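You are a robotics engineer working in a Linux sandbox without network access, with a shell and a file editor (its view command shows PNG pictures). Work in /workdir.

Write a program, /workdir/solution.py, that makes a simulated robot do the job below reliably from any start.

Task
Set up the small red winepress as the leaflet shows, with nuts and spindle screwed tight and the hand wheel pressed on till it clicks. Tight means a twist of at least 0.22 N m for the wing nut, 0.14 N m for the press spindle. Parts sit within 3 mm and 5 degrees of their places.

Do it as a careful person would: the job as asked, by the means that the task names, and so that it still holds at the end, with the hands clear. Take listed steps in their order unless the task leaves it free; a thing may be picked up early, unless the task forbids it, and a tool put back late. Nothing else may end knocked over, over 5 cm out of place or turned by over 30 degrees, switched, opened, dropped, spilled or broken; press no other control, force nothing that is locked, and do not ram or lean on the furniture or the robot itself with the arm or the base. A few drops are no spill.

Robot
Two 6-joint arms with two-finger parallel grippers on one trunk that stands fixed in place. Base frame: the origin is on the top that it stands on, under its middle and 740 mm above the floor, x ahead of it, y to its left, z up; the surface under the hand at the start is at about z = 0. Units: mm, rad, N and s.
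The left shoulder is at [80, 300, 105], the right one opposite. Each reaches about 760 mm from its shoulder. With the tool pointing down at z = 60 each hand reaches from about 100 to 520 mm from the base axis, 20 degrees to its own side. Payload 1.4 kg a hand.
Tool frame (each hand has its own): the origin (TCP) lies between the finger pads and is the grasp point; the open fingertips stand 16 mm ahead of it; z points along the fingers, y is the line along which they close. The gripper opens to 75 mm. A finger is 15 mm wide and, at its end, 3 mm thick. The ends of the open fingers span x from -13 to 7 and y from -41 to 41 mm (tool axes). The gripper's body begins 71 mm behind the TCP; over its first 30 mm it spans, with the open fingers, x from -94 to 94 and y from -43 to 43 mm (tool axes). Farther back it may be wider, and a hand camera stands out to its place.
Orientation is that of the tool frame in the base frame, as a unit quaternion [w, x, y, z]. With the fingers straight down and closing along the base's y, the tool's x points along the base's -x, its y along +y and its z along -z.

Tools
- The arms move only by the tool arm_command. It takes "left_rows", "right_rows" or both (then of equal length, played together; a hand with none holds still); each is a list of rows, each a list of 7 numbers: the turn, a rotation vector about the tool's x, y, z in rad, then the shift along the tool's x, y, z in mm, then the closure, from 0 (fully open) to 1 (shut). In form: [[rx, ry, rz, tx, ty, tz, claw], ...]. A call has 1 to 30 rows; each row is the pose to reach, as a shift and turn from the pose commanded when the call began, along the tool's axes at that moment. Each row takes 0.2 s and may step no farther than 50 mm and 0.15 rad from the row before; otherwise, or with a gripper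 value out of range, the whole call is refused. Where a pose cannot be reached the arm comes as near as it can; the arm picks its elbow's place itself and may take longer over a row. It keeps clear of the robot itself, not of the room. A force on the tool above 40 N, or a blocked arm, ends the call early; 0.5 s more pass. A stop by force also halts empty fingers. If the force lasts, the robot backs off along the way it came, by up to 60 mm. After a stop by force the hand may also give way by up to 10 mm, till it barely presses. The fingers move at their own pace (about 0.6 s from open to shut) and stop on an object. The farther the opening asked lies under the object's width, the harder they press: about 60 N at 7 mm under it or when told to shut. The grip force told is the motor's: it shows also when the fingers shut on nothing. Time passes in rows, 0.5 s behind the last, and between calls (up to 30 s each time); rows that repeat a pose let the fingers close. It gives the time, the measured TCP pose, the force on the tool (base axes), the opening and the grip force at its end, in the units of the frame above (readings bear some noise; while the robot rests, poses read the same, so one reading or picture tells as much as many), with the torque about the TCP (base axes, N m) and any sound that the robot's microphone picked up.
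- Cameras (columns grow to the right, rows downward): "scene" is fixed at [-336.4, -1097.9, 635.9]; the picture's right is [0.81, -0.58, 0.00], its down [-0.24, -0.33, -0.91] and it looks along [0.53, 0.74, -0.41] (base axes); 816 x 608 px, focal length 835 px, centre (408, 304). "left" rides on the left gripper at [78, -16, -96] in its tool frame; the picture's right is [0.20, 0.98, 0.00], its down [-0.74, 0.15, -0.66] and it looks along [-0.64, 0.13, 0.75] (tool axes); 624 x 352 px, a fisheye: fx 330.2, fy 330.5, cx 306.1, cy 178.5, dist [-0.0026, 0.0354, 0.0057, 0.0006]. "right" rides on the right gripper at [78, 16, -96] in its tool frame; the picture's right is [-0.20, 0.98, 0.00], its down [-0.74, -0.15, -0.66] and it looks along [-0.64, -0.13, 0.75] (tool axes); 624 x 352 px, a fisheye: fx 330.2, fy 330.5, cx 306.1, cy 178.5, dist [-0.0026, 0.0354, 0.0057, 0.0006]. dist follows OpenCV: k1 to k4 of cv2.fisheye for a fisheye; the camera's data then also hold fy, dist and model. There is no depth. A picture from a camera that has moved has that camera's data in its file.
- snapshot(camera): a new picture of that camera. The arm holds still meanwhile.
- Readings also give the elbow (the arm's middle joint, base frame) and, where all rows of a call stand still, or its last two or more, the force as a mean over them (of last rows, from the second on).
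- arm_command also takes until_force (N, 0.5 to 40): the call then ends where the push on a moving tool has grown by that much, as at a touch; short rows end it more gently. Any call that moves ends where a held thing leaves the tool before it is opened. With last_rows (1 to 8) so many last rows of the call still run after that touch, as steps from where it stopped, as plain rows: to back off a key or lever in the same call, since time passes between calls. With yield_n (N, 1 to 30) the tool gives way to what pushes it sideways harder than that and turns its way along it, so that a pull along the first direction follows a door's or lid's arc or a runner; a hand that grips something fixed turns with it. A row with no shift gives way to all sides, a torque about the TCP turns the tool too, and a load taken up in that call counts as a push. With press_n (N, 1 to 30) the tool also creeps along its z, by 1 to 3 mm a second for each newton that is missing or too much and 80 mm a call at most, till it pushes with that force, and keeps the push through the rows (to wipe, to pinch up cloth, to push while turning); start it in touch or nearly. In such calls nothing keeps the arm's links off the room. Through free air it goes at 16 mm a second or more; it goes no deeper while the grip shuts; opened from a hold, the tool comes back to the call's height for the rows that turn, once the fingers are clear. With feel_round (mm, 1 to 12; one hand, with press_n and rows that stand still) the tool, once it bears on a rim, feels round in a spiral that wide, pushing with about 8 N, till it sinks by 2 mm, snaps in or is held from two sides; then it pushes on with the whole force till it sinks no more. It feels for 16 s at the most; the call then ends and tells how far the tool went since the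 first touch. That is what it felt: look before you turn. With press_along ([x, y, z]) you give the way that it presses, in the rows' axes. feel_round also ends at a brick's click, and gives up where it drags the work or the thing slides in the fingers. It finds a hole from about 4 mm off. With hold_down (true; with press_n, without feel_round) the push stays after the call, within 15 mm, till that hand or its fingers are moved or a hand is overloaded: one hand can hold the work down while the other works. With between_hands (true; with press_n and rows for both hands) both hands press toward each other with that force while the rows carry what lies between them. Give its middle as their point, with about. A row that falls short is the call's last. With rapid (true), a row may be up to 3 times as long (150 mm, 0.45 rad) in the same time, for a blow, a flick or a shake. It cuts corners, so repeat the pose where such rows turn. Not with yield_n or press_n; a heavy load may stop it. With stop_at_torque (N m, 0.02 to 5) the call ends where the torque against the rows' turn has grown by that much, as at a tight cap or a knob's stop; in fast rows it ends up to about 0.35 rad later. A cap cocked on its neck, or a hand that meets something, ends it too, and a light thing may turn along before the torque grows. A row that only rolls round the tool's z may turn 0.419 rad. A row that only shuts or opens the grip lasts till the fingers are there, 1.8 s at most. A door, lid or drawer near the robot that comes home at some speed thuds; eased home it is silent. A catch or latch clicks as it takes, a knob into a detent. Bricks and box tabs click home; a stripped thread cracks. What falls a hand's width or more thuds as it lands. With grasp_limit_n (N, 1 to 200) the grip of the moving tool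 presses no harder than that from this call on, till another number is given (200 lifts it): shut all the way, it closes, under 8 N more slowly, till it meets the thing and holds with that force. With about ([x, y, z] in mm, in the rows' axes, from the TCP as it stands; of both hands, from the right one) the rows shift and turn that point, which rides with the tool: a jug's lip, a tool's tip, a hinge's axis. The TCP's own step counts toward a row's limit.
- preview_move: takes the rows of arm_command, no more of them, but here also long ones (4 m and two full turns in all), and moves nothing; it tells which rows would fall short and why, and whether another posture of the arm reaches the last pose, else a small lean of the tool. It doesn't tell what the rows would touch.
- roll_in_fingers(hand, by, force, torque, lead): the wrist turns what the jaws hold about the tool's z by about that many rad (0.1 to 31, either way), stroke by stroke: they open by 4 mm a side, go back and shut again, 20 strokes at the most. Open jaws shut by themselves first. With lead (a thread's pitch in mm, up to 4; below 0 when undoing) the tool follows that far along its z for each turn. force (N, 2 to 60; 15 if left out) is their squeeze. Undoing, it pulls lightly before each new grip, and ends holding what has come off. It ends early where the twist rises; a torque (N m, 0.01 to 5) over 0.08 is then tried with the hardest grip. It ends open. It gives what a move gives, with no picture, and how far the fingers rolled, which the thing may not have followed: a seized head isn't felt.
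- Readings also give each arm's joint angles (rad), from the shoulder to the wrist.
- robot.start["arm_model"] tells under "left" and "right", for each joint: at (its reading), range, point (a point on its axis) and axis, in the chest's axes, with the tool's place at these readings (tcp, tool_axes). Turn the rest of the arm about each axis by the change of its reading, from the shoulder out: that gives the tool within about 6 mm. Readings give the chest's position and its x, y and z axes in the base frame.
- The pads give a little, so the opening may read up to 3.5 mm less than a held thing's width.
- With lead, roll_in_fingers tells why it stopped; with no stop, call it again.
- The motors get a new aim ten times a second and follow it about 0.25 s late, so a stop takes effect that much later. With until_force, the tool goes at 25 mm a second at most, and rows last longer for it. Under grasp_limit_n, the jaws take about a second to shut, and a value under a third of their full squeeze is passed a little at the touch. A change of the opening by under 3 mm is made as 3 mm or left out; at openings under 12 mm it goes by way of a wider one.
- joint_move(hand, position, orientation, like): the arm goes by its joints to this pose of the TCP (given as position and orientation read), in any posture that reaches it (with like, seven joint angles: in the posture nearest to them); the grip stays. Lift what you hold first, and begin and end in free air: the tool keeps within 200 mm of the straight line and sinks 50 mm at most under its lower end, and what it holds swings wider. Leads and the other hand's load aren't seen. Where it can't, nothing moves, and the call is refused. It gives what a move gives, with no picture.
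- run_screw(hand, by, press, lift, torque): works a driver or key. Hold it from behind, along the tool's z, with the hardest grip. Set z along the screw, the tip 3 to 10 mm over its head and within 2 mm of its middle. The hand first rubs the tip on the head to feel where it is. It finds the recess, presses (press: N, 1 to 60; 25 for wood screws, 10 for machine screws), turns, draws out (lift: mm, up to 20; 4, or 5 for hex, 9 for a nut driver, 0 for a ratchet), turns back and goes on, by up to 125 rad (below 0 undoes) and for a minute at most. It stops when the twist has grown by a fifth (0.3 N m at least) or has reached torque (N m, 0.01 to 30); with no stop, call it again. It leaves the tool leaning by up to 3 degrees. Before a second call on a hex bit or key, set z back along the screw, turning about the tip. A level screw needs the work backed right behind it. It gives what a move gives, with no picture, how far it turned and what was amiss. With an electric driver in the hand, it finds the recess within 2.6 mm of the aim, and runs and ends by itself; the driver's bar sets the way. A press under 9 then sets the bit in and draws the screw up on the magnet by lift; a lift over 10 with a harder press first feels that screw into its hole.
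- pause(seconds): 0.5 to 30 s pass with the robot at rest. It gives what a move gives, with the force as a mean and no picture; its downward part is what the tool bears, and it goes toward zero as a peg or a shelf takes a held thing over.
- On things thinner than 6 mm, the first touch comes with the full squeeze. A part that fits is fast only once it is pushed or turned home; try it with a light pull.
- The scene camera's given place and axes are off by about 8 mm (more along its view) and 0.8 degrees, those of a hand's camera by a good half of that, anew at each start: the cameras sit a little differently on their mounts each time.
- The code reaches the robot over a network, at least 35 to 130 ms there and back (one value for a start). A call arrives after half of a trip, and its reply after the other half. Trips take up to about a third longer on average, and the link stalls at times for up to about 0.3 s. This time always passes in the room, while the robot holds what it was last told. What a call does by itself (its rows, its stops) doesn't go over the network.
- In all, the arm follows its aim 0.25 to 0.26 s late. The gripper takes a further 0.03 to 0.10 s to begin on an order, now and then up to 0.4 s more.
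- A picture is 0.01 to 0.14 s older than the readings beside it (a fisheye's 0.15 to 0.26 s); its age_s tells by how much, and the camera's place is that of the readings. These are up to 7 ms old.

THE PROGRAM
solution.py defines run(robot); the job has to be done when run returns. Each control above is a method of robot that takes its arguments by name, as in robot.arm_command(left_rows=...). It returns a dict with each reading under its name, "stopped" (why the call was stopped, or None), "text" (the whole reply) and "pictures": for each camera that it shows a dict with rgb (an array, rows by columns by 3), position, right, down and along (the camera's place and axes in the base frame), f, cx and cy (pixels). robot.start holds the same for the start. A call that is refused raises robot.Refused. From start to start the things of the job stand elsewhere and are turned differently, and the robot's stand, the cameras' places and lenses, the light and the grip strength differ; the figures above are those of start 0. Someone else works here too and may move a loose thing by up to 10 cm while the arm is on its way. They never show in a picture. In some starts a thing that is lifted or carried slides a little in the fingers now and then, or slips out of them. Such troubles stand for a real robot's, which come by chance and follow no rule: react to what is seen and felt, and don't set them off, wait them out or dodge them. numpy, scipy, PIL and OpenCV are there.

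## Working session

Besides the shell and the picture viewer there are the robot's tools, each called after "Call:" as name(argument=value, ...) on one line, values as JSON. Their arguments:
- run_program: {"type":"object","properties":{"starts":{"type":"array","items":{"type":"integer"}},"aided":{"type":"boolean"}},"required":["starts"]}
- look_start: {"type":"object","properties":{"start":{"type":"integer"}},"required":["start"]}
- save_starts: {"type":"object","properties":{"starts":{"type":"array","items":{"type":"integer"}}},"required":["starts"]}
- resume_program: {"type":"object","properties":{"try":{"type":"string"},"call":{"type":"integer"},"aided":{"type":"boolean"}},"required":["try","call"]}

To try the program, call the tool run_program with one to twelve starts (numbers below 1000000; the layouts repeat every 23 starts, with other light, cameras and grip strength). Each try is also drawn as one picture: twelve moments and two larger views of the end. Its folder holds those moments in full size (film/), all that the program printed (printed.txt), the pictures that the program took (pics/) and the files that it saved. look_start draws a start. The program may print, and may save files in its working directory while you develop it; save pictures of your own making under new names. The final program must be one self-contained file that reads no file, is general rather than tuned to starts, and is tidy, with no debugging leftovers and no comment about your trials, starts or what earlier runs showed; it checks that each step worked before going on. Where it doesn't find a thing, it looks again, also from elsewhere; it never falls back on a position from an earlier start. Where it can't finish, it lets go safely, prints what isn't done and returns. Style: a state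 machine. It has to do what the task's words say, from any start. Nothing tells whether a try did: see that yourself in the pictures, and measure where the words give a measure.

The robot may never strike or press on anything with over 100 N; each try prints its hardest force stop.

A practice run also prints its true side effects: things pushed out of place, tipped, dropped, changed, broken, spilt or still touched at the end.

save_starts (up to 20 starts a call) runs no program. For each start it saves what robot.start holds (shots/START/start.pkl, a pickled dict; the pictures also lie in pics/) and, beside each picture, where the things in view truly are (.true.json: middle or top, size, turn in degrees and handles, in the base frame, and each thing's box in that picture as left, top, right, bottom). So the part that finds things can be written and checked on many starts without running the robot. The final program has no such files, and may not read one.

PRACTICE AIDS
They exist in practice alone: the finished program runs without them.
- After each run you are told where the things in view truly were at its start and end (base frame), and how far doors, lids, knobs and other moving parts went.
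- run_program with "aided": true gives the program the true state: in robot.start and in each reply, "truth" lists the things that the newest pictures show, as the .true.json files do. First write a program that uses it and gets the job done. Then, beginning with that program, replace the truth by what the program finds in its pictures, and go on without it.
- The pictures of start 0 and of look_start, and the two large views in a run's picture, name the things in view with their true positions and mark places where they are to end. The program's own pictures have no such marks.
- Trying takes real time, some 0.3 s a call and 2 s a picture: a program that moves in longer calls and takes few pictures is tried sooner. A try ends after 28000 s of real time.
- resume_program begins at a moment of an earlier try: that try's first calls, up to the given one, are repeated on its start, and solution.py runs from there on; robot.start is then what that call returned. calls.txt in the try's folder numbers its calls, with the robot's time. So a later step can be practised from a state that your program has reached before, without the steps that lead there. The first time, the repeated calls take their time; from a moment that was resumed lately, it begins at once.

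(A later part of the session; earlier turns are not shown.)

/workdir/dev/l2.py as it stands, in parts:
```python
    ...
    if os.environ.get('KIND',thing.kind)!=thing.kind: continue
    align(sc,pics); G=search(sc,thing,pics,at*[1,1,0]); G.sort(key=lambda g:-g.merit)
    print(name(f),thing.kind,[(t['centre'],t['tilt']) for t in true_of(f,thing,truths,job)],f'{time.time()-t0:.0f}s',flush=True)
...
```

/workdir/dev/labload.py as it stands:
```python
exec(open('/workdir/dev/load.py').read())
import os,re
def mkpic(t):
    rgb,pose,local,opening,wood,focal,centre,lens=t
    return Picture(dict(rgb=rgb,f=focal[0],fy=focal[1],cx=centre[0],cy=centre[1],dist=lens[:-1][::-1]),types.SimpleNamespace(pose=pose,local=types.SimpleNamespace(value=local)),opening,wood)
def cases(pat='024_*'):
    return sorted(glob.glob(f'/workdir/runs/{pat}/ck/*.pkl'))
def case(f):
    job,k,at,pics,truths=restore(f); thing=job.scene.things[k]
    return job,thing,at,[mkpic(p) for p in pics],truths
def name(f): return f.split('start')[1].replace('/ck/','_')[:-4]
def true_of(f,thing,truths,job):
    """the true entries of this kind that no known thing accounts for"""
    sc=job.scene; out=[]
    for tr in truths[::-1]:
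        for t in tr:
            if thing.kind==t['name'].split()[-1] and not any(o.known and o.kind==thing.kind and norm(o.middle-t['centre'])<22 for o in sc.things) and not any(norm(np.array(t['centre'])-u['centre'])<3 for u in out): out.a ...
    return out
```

```bash
cd /workdir; sed -i "s/    align(sc,pics); G=search/    if not pics: print(name(f),'no pictures'); continue\n    align(sc,pics); G=search/" dev/l2.py; export OMP_NUM_THREADS=1 OPENBLAS_NUM_THREADS=1; (OUT=v/c.png timeout 560 python3 dev/l2.py 024_start102 > /tmp/a1.txt 2>&1 & OUT=v/b.png timeout 560 python3 dev/l2.py 024_start103 > /tmp/a2.txt 2>&1; wait); cat /tmp/a1.txt /tmp/a2.txt | sed 's/  */ /g' | awk '/^10/{n=0} {if(n<3)print; n++}'; python3 -c "
import cv2,numpy as np
I=[cv2.imread(f'v/{k}.png') for k in 'acb']; cv2.imwrite('v/a.png',cv2.resize(np.vstack(I),None,fx=0.8,fy=0.8,interpolation=cv2.INTER_AREA))"
```

```text
102_0068 stave [([245.0, -74.0, 13.0], 90)] 8s
 free #11 33 merit 0.58 sup 0.66 at [246. -77. 15.] tilt 90 low 9 gap 3
 free #32 28 merit 0.36 sup 0.39 at [253. -42. 6.] tilt 58 low -28 gap -3
102_0094 wheel [] 3s
 free #4 53 merit 0.79 sup 0.81 at [ 254. -476. 7.] tilt 180 low -0 gap 30
 flat #0 50 merit 0.71 sup 0.72 at [ 255. -476. 7.] tilt 0 low 0 gap 30
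102_0110 no pictures
102_0133 stave [([299.0, -17.0, 13.0], 90), ([242.0, -74.0, 13.0], 90)] 8s
 free #13 30 merit 0.57 sup 0.62 at [300. -21. 13.] tilt 90 low 7 gap 1
 free #12 30 merit 0.42 sup 0.50 at [244. -78. 13.] tilt 91 low 6 gap -4
102_0155 spindle [] 3s
 free #25 25 merit 0.49 sup 0.53 at [ 501. -190. 11.] tilt 82 low -3 gap 24
 flat #0 27 merit 0.48 sup 0.52 at [ 501. -190. 11.] tilt 83 low -2 gap 24
102_0173 no pictures
102_0197 stave [([127.0, 79.0, 6.0], 90), ([300.0, -18.0, 13.0], 90), ([242.0, -74.0, 13.0], 90)] 8s
 free #9 42 merit 0.58 sup 0.65 at [302. -20. 13.] tilt 90 low 7 gap 1
 free #21 34 merit 0.44 sup 0.45 at [245. -79. 12.] tilt 91 low 4 gap -2
102_0222 hoop [([439.0, 9.0, 19.0], 8)] 6s
 free #4 40 merit 0.53 sup 0.55 at [441. 7. 17.] tilt 7 low 2 gap -0
 flat #0 38 merit 0.24 sup 0.27 at [444. 7. 8.] tilt 0 low 0 gap -5
102_0255 parcel [([503.0, -324.0, 18.0], 0)] 3s
 free #4 49 merit 0.40 sup 0.41 at [ 510. -325. 17.] tilt 0 low -1 gap 30
 flat #0 49 merit 0.34 sup 0.34 at [ 509. -325. 18.] tilt 0 low 0 gap 30
102_0279 yoke [([357.0, 64.0, 7.0], 0)] 11s
 free #5 42 merit 0.74 sup 0.75 at [357. 61. 7.] tilt 0 low 0 gap 28
 flat #0 53 merit 0.74 sup 0.75 at [358. 61. 7.] tilt 0 low 0 gap 28
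102_0303 stave [([127.0, 79.0, 6.0], 90), ([300.0, -18.0, 13.0], 90), ([242.0, -74.0, 13.0], 90), ([259.0, 60.0, 20.0], 90)] 8s
 free #7 41 merit 0.55 sup 0.69 at [301. -22. 12.] tilt 92 low 5 gap -0
 flat #3 27 merit 0.16 sup 0.26 at [316. -8. 6.] tilt 90 low -0 gap -3
102_0328 ring [([280.0, 9.0, 34.0], 4)] 5s
 free #3 33 merit 0.59 sup 0.67 at [280. 5. 35.] tilt 4 low 19 gap -0
 flat #1 12 merit 0.00 sup 0.13 at [268. -7. 11.] tilt 0 low 0 gap -5
102_0356 wheel [] 4s
 free #4 55 merit 0.86 sup 0.87 at [ 404. -294. 7.] tilt 180 low -0 gap 30
 flat #0 49 merit 0.77 sup 0.78 at [ 404. -294. 7.] tilt 0 low 0 gap 30
102_0382 spindle [] 3s
 free #6 26 merit 0.21 sup 0.23 at [ 548. -250. 27.] tilt 143 low -6 gap 5
 free #26 24 merit 0.03 sup 0.20 at [ 570. -178. 47.] tilt 143 low 13 gap -20
102_0405 stave [([127.0, 79.0, 6.0], 90), ([300.0, -18.0, 13.0], 90), ([228.0, 103.0, 13.0], 90), ([242.0, -74.0, 13.0], 90), ([260.0, 59.0, 20.0], 90)] 7s
 free #14 33 merit 0.44 sup 0.58 at [226. 99. 13.] tilt 90 low -0 gap -4
 flat #1 33 merit 0.41 sup 0.56 at [228. 98. 13.] tilt 90 low -0 gap -5
103_0064 no pictures
103_0087 wheel [] 4s
 free #6 47 merit 0.60 sup 0.61 at [ 423. -305. 11.] tilt 9 low 2 gap 2
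 flat #0 45 merit 0.35 sup 0.37 at [ 423. -306. 7.] tilt 0 low 0 gap -3
103_0109 plunger [([533.0, -386.0, 48.0], 45)] 4s
 free #9 26 merit 0.41 sup 0.44 at [ 524. -395. 47.] tilt 45 low -2 gap 4
 free #31 22 merit 0.14 sup 0.22 at [ 492. -273. 52.] tilt 82 low 11 gap 16
103_0133 stave [([265.0, 68.0, 13.0], 90)] 7s
 flat #0 31 merit 0.37 sup 0.62 at [260. 64. 13.] tilt 90 low -0 gap 15
 free #8 29 merit 0.36 sup 0.64 at [260. 63. 13.] tilt 89 low -0 gap 15
103_0160 beaker [([273.0, -317.0, 20.0], 0)] 4s
 free #4 66 merit 0.57 sup 0.58 at [ 263. -322. 20.] tilt 1 low -0 gap 8
 flat #0 64 merit 0.57 sup 0.58 at [ 264. -322. 20.] tilt 0 low 0 gap 8
103_0184 stave [([337.0, -4.0, 6.0], 90)] 8s
 free #9 34 merit 0.57 sup 0.58 at [331. -7. 6.] tilt 89 low -1 gap 4
 flat #0 48 merit 0.54 sup 0.55 at [331. -8. 6.] tilt 90 low -0 gap 3
103_0207 hoop [([560.0, 117.0, 21.0], 12)] 6s
 free #4 29 merit 0.57 sup 0.60 at [556. 110. 22.] tilt 13 low 0 gap -3
 flat #0 23 merit 0.24 sup 0.27 at [559. 106. 8.] tilt 0 low 0 gap -8
103_0235 parcel [([282.0, -422.0, 18.0], 0)] 3s
 free #4 40 merit 0.31 sup 0.33 at [ 271. -427. 16.] tilt 1 low -3 gap 30
 flat #0 45 merit 0.24 sup 0.25 at [ 271. -427. 18.] tilt 0 low 0 gap 30
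103_0258 yoke [([271.0, -5.0, 21.0], 86)] 11s
 free #4 40 merit 0.67 sup 0.69 at [266. -9. 21.] tilt 94 low 0 gap -1
 free #6 35 merit 0.60 sup 0.62 at [235. -21. 19.] tilt 86 low -2 gap -0
103_0282 stave [([456.0, -129.0, 6.0], 90)] 8s
 free #25 25 merit 0.59 sup 0.61 at [ 450. -136. 5.] tilt 89 low -3 gap 8
 flat #0 39 merit 0.49 sup 0.51 at [ 448. -135. 6.] tilt 90 low -0 gap 5
103_0307 ring [([445.0, -47.0, 18.0], 7)] 4s
 free #3 36 merit 0.62 sup 0.65 at [438. -53. 18.] tilt 7 low -0 gap 0
 flat #0 35 merit 0.30 sup 0.34 at [439. -51. 11.] tilt 0 low 0 gap -4
103_0337 stave [([382.0, 165.0, 32.0], 90)] 7s
 free #19 26 merit 0.48 sup 0.57 at [378. 161. 33.] tilt 90 low 26 gap 1
 free #27 25 merit 0.17 sup 0.20 at [404. 170. 19.] tilt 91 low 5 gap -12
103_0361 stave [([330.0, 143.0, 71.0], 0), ([382.0, 165.0, 32.0], 90)] 7s
 flat #4 24 merit 0.34 sup 0.35 at [346. -1. 6.] tilt 90 low -0 gap -6
 flat #3 25 merit 0.28 sup 0.29 at [424. 167. 6.] tilt 90 low -0 gap -12
```

View /workdir/v/a.png

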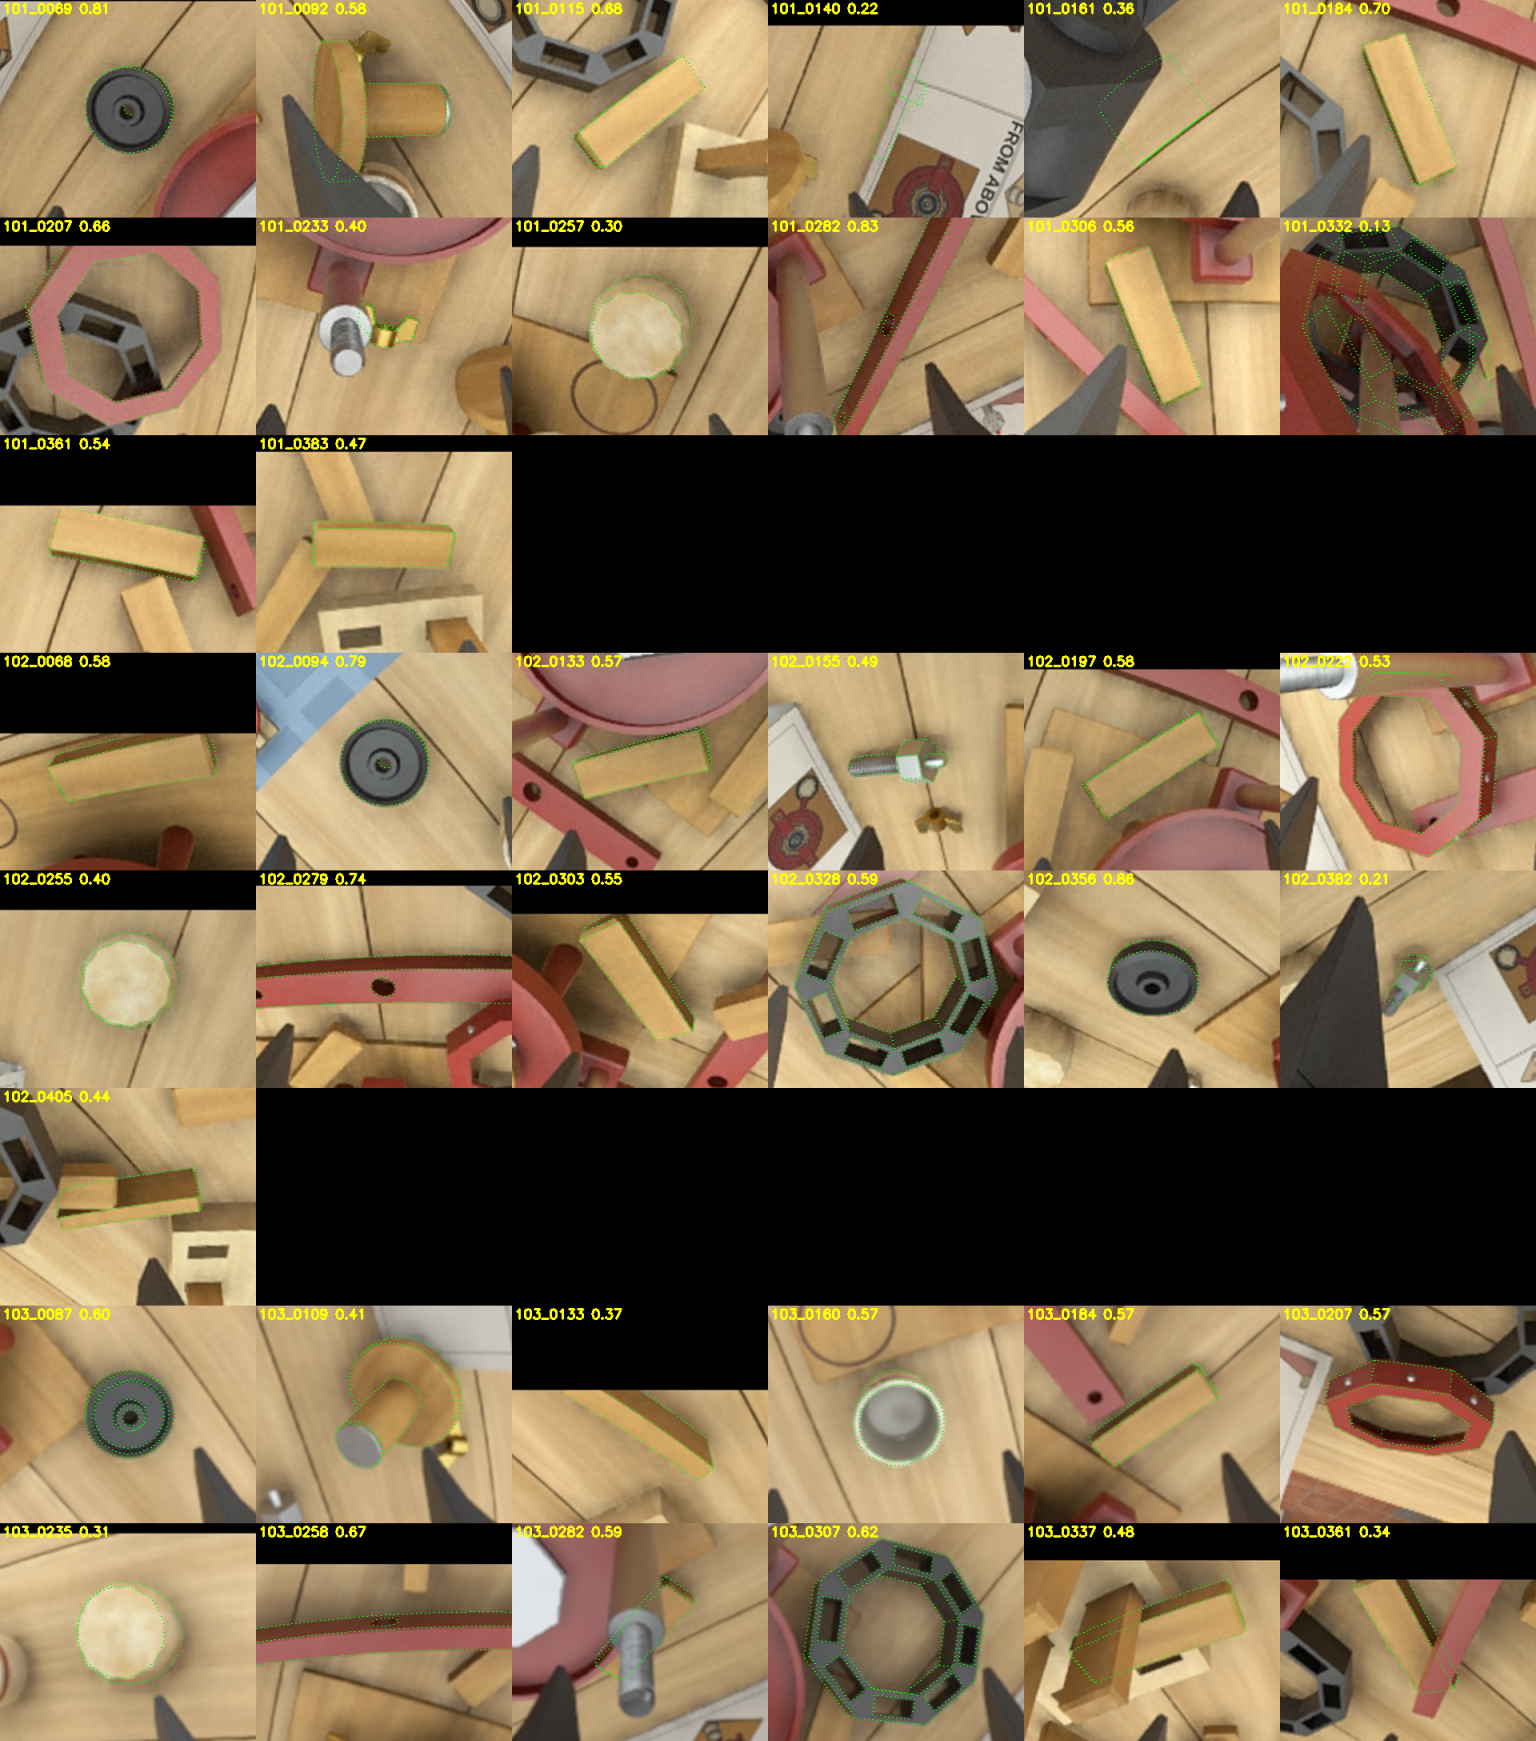

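```bash
cd /workdir && ls && wc -l src/*.py && cat dev/cfg.json && ls runs | tail -20
```

```text
__pycache__
build.sh
cases
dev
pics
runs
sheet.py
shots
solution.py
src
start0
v
   163 src/10_geometry.py
   251 src/20_shapes.py
   160 src/30_belief.py
   238 src/40_vision.py
   259 src/50_search.py
   200 src/60_arm.py
   217 src/70_scene.py
   147 src/75_paths.py
   151 src/78_parts.py
   239 src/80_plans.py
   336 src/85_hands.py
   278 src/90_job.py
  2639 total
{"patience": 9, "resume": {}, "drops": {}}
021_start17
021_start2
021_start4
021_start5
021_start6
021_start8
022_start10
022_start11
022_start14
022_start18
022_start19
022_start20
022_start22
022_start5
022_start6
023_start6
024_start101
024_start102
024_start103
024_start104
```

```bash
cd /workdir && cat src/90_job.py
```

```text
# ---------------------------------------------------------------------------
# The job, as a state machine
# ---------------------------------------------------------------------------

PATIENCE = 12
MOST_STROKES = 70
FASTENED = ("nut", "spindle", "wheel")


class State(enum.Enum):
    SURVEY = "survey"
    CHOOSE = "choose"
    SEARCH = "search"
    DRAG = "drag"
    FETCH = "fetch"
    SET_DOWN = "set_down"
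    INSERT = "insert"
    CHECK = "check"
    GRIP_THREAD = "grip_thread"
    RUN_DOWN = "run_down"
    TIGHTEN = "tighten"
    CLICK = "click"
    ADVANCE = "advance"
    REVIEW = "review"
    RECOVER = "recover"
    FINISH = "finish"
    DONE = "done"


class Job:
    """Each state is a method that does its work, checks it and returns the next state."""

    def __init__(self, robot):
        self.scene = Scene(robot)
        self.hands = [Hand(self.scene, arm) for arm in self.scene.arms]
        self.planner = Planner(self.scene, self.hands)
        self.todo = {kind: list(part.seats) for kind, part in PARTS.items()}
        self.kind = self.seat = self.thing = self.hand = self.plan = self.berth = self.screwing = None
        self.setbacks = 0

    def run(self):
        state = State.SURVEY
        while state is not State.DONE:
            state = self.step(state)
        left = [kind for kind, seats in self.todo.items() if seats]
        print("Not done: " + ", ".join(left) + "." if left else "The winepress is set up.")

    def step(self, state):
        self.scene.searching = state is State.SEARCH
        try:
            return getattr(self, state.value)()
        except Trouble as trouble:
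            print(f"{state.name}: {trouble}")
            return self.setback(State.RECOVER)

    def use(self, hand):
        """Makes a hand the working one, with the other out of its way."""
        self.hand = next(other for other in self.hands if other is not hand)
        self.hand.park()
        self.hand = hand

    def forget_tries(self):
        for hand in self.hands:
            hand.tried, hand.arm.clicked = [], False

    def setback(self, state):
        """Goes on to a state, unless the present step has had too many setbacks."""
        self.setbacks += 1
        return state if self.setbacks <= PATIENCE else State.FINISH if self.setbacks <= PATIENCE + 4 else State.DONE

    def miss(self):
        """The thing isn't where it was taken to be; a stave may have been moved with its rack."""
        thing = self.thing
        self.hand.withdraw()
        thing.missed_at.append(thing.middle)
        if thing.parent is self.scene.one("rack") and len(thing.missed_at) == 1:
            thing = thing.parent
            thing.missed_at.append(thing.middle)
        thing.found = False
        return self.setback(State.SEARCH)

    def survey(self):
        self.scene.take_stock()
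        return State.CHOOSE if self.scene.press.known else self.setback(State.SURVEY)

    def choose(self):
        self.kind = next((kind for kind, seats in self.todo.items() if seats), None)
        if self.kind is None:
            return State.REVIEW
        loose = [thing for thing in self.scene.all(self.kind) if not thing.seated]
        found = [thing for thing in loose if thing.known]
        self.thing = (found or loose)[0]
        if not found:
            return self.setback(State.SEARCH)
        seats = self.todo[self.kind]
        misplaced = [thing for thing in found if thing.parent is self.scene.one(PARTS[self.kind].base)]
        if not misplaced:
            seats.insert(0, seats.pop(self.planner.hardest(self.thing, seats)))
        self.seat, self.plan = seats[0], self.planner.plan(misplaced or found, seats[0])
        return State.FETCH if self.plan else self.setback(State.DRAG)

    def search(self):
        """Looks round the place where the thing was last, and then over the whole table."""
        thing = self.thing.parent if self.thing.found else self.thing
        least = 0.4 if thing.parent else 0.15
        if thing.missed_at:
            place = thing.missed_at[-1] * [1, 1, 0]
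            self.use(min(self.hands, key=lambda hand: norm(place - hand.arm.base)))
            top = TopView(self.hand.look_round(place), place[:2] + [[-200], [200]])
            self.scene.locate(thing, top, RESTS[thing.kind], least + 0.1)
        if not thing.found and not (thing.parent and len(thing.missed_at) < 3):
            self.use(self.hands[0])
            top = TopView([picture for hand in self.hands for picture in hand.look_everywhere()], AREA)
            self.scene.locate(thing, top, RESTS[thing.kind], least)
        if thing.parent:
            thing.found = True
            return State.CHECK if thing.seated else State.CHOOSE
        thing.seated = False
        self.setbacks += 0 if thing.found else 2
        return State.CHOOSE

    def drag(self):
        drag = self.planner.drag(self.thing)
        if drag is None:
            print(f"The {self.kind} is out of reach.")
            return State.FINISH
        self.use(drag[0])
        self.hand.drag(self.thing, *drag[1:])
        return self.miss()

    def fetch(self):
        plan = self.plan
        self.thing, self.berth = plan.thing, None
        self.use(plan.hand)
        if not (self.hand.approach(plan.thing, plan.twin, plan.hold) and self.hand.take(plan.thing, plan.twin, plan.hold)):
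            return self.miss()
        return State.INSERT if plan.spot is None else State.SET_DOWN

    def set_down(self):
        """Lays the load on the table. What doesn't stand there may roll, and is looked for anew."""
        spot = self.planner.spot_for_load(self.hand) if self.plan.spot is None else self.plan.spot
        self.plan.spot = self.berth = None
        self.hand.set_down(spot)
        self.hand.withdraw()
        standing = spot[2, 2] > 0.9 and self.hand.inspect(self.thing, MOVED_ON_TABLE)
        return self.setback(State.CHOOSE) if standing else self.miss()

    def insert(self):
        self.berth = self.planner.berth_for_load(self.hand, self.seat)
        if self.berth is None:
            return State.SET_DOWN
        self.hand.insert(self.berth)
        self.hand.let_go(self.berth.base)
        self.thing.seated = True
        for stave in self.scene.all("stave") if self.kind == "hoop" else ():
            stave.loosen(PARTS["stave"].play, stave.pose)
        return State.CHECK

    def sits_well(self):
        part = PARTS[self.kind]
        aside, above, lean = self.berth.offset(self.thing)
        highest = part.deep + 1 if self.kind in FASTENED else 3
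        return aside < part.near + 0.25 * self.setbacks and above < highest and lean < 5 * DEG

    def seated_pose(self):
        return self.berth.on_axis(self.thing) if self.kind in FASTENED else self.berth.pose(key(0))

    def check(self):
        """Looks whether the part that was let go sits as it should."""
        thing, part = self.thing, PARTS[self.kind]
        self.hand.withdraw()
        if not self.hand.inspect(thing, 2 * LET_GO, self.seated_pose(), self.sits_well):
            return self.miss()
        if not self.sits_well():
            thing.seated = False
            aside, above, lean = self.berth.offset(thing)
            raise Trouble(f"the {self.kind} is {aside:.1f} mm beside its seat, {above:.1f} mm above it "
                          f"and leans by {lean / DEG:.0f} degrees")
        if part.stride:
            thing.put(self.seated_pose(), part.play, self.berth.base, self.seated_pose())
        self.screwing = None
        return State.GRIP_THREAD if self.kind in THREADS else State.CLICK if self.kind in FASTENED else State.ADVANCE

    def grip_thread(self):
        if self.screwing is None:
            self.forget_tries()
            self.screwing = Screwing(self.thing, *self.planner.window(self.thing))
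            self.use(self.screwing.hand)
        if self.screwing.strokes > MOST_STROKES:
            self.screwing.let_go()
            return State.FINISH
        self.screwing.take_hold()
        return State.TIGHTEN if self.screwing.snug else State.RUN_DOWN

    def run_down(self):
        self.screwing.run_down()
        if self.screwing.snug:
            return State.TIGHTEN
        self.hand.arm.relax()
        return State.GRIP_THREAD

    def tighten(self):
        if not self.screwing.tighten():
            self.hand.arm.relax()
            return State.GRIP_THREAD
        self.screwing.let_go()
        self.hand.inspect(self.thing, 3 * ON_THREAD)
        return State.ADVANCE

    def click(self):
        hand, thumb = self.planner.thumb(self.thing)
        self.use(hand)
        hand.press(self.thing, thumb)
        hand.inspect(self.thing, 2 * LET_GO, self.berth.pose(key(0)))
        if not any(arm.clicked for arm in self.scene.arms) or self.berth.offset(self.thing)[1] > 2.2 + self.setbacks:
            raise Trouble("the wheel hasn't clicked home")
        return State.ADVANCE

    def advance(self):
        self.todo[self.kind].pop(0)
        self.thing.missed_at = []
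        self.setbacks, self.thing = 0, None
        self.forget_tries()
        return State.CHOOSE

    def review(self):
        """The beaker is the one part that nothing holds in place, so it gets a last look."""
        self.kind, self.thing = "beaker", self.scene.one("beaker")
        self.berth = Berth(self.scene.press, PARTS["beaker"].seats[0], np.eye(4))
        self.use(min(self.hands, key=lambda hand: norm(self.thing.middle - hand.arm.base)))
        seen = self.hand.inspect(self.thing, 2 * LET_GO, self.berth.pose(key(0)), self.sits_well)
        if not seen or self.berth.offset(self.thing)[0] > 2.8:
            self.todo["beaker"] = [self.berth.seat]
            return State.CHECK
        return State.FINISH

    def recover(self):
        """Gets the working hand clear after a trouble, and goes back to the step that has to be redone."""
        if self.hand is None:
            return State.SURVEY
        hand, arm, thing = self.hand, self.hand.arm, self.thing
        if arm.held:
            part = PARTS[self.kind]
            aside, above, _ = self.berth.offset(thing) if self.berth else (np.inf, np.inf, 0)
            if hand.has_load() and aside < 5 and above < part.caught:
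                thing.seated = True
            elif not hand.has_load():
                thing.seated = aside < 15 and above < part.entry[0, 2] + 10
            if thing.seated or not hand.has_load():
                hand.let_go(self.berth.base if thing.seated else None)
                if not thing.seated:
                    return self.miss()
        elif arm.claw == 1:
            arm.grip(arm.opening + 15)
        if self.berth:
            self.berth.base.loosen(5 * PLAY)
        hand.withdraw()
        arm.fix_aim()
        if arm.held:
            return State.INSERT if self.setbacks % 2 and hand.hold.fits(arm.opening) else State.SET_DOWN
        return State.CHECK if thing and thing.seated else State.CHOOSE

    def finish(self):
        """Lays down what is still held and takes the hands clear."""
        for self.hand in self.hands if self.scene.bench else ():
            arm = self.hand.arm
            arm.fix_aim()
            if arm.held and self.hand.has_load():
                self.hand.set_down(self.planner.spot_for_load(self.hand))
            elif arm.claw == 1:
                arm.held = None
                arm.grip(arm.opening + 15)
            self.hand.park()
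        return State.DONE


def run(robot):
    Job(robot).run()
```

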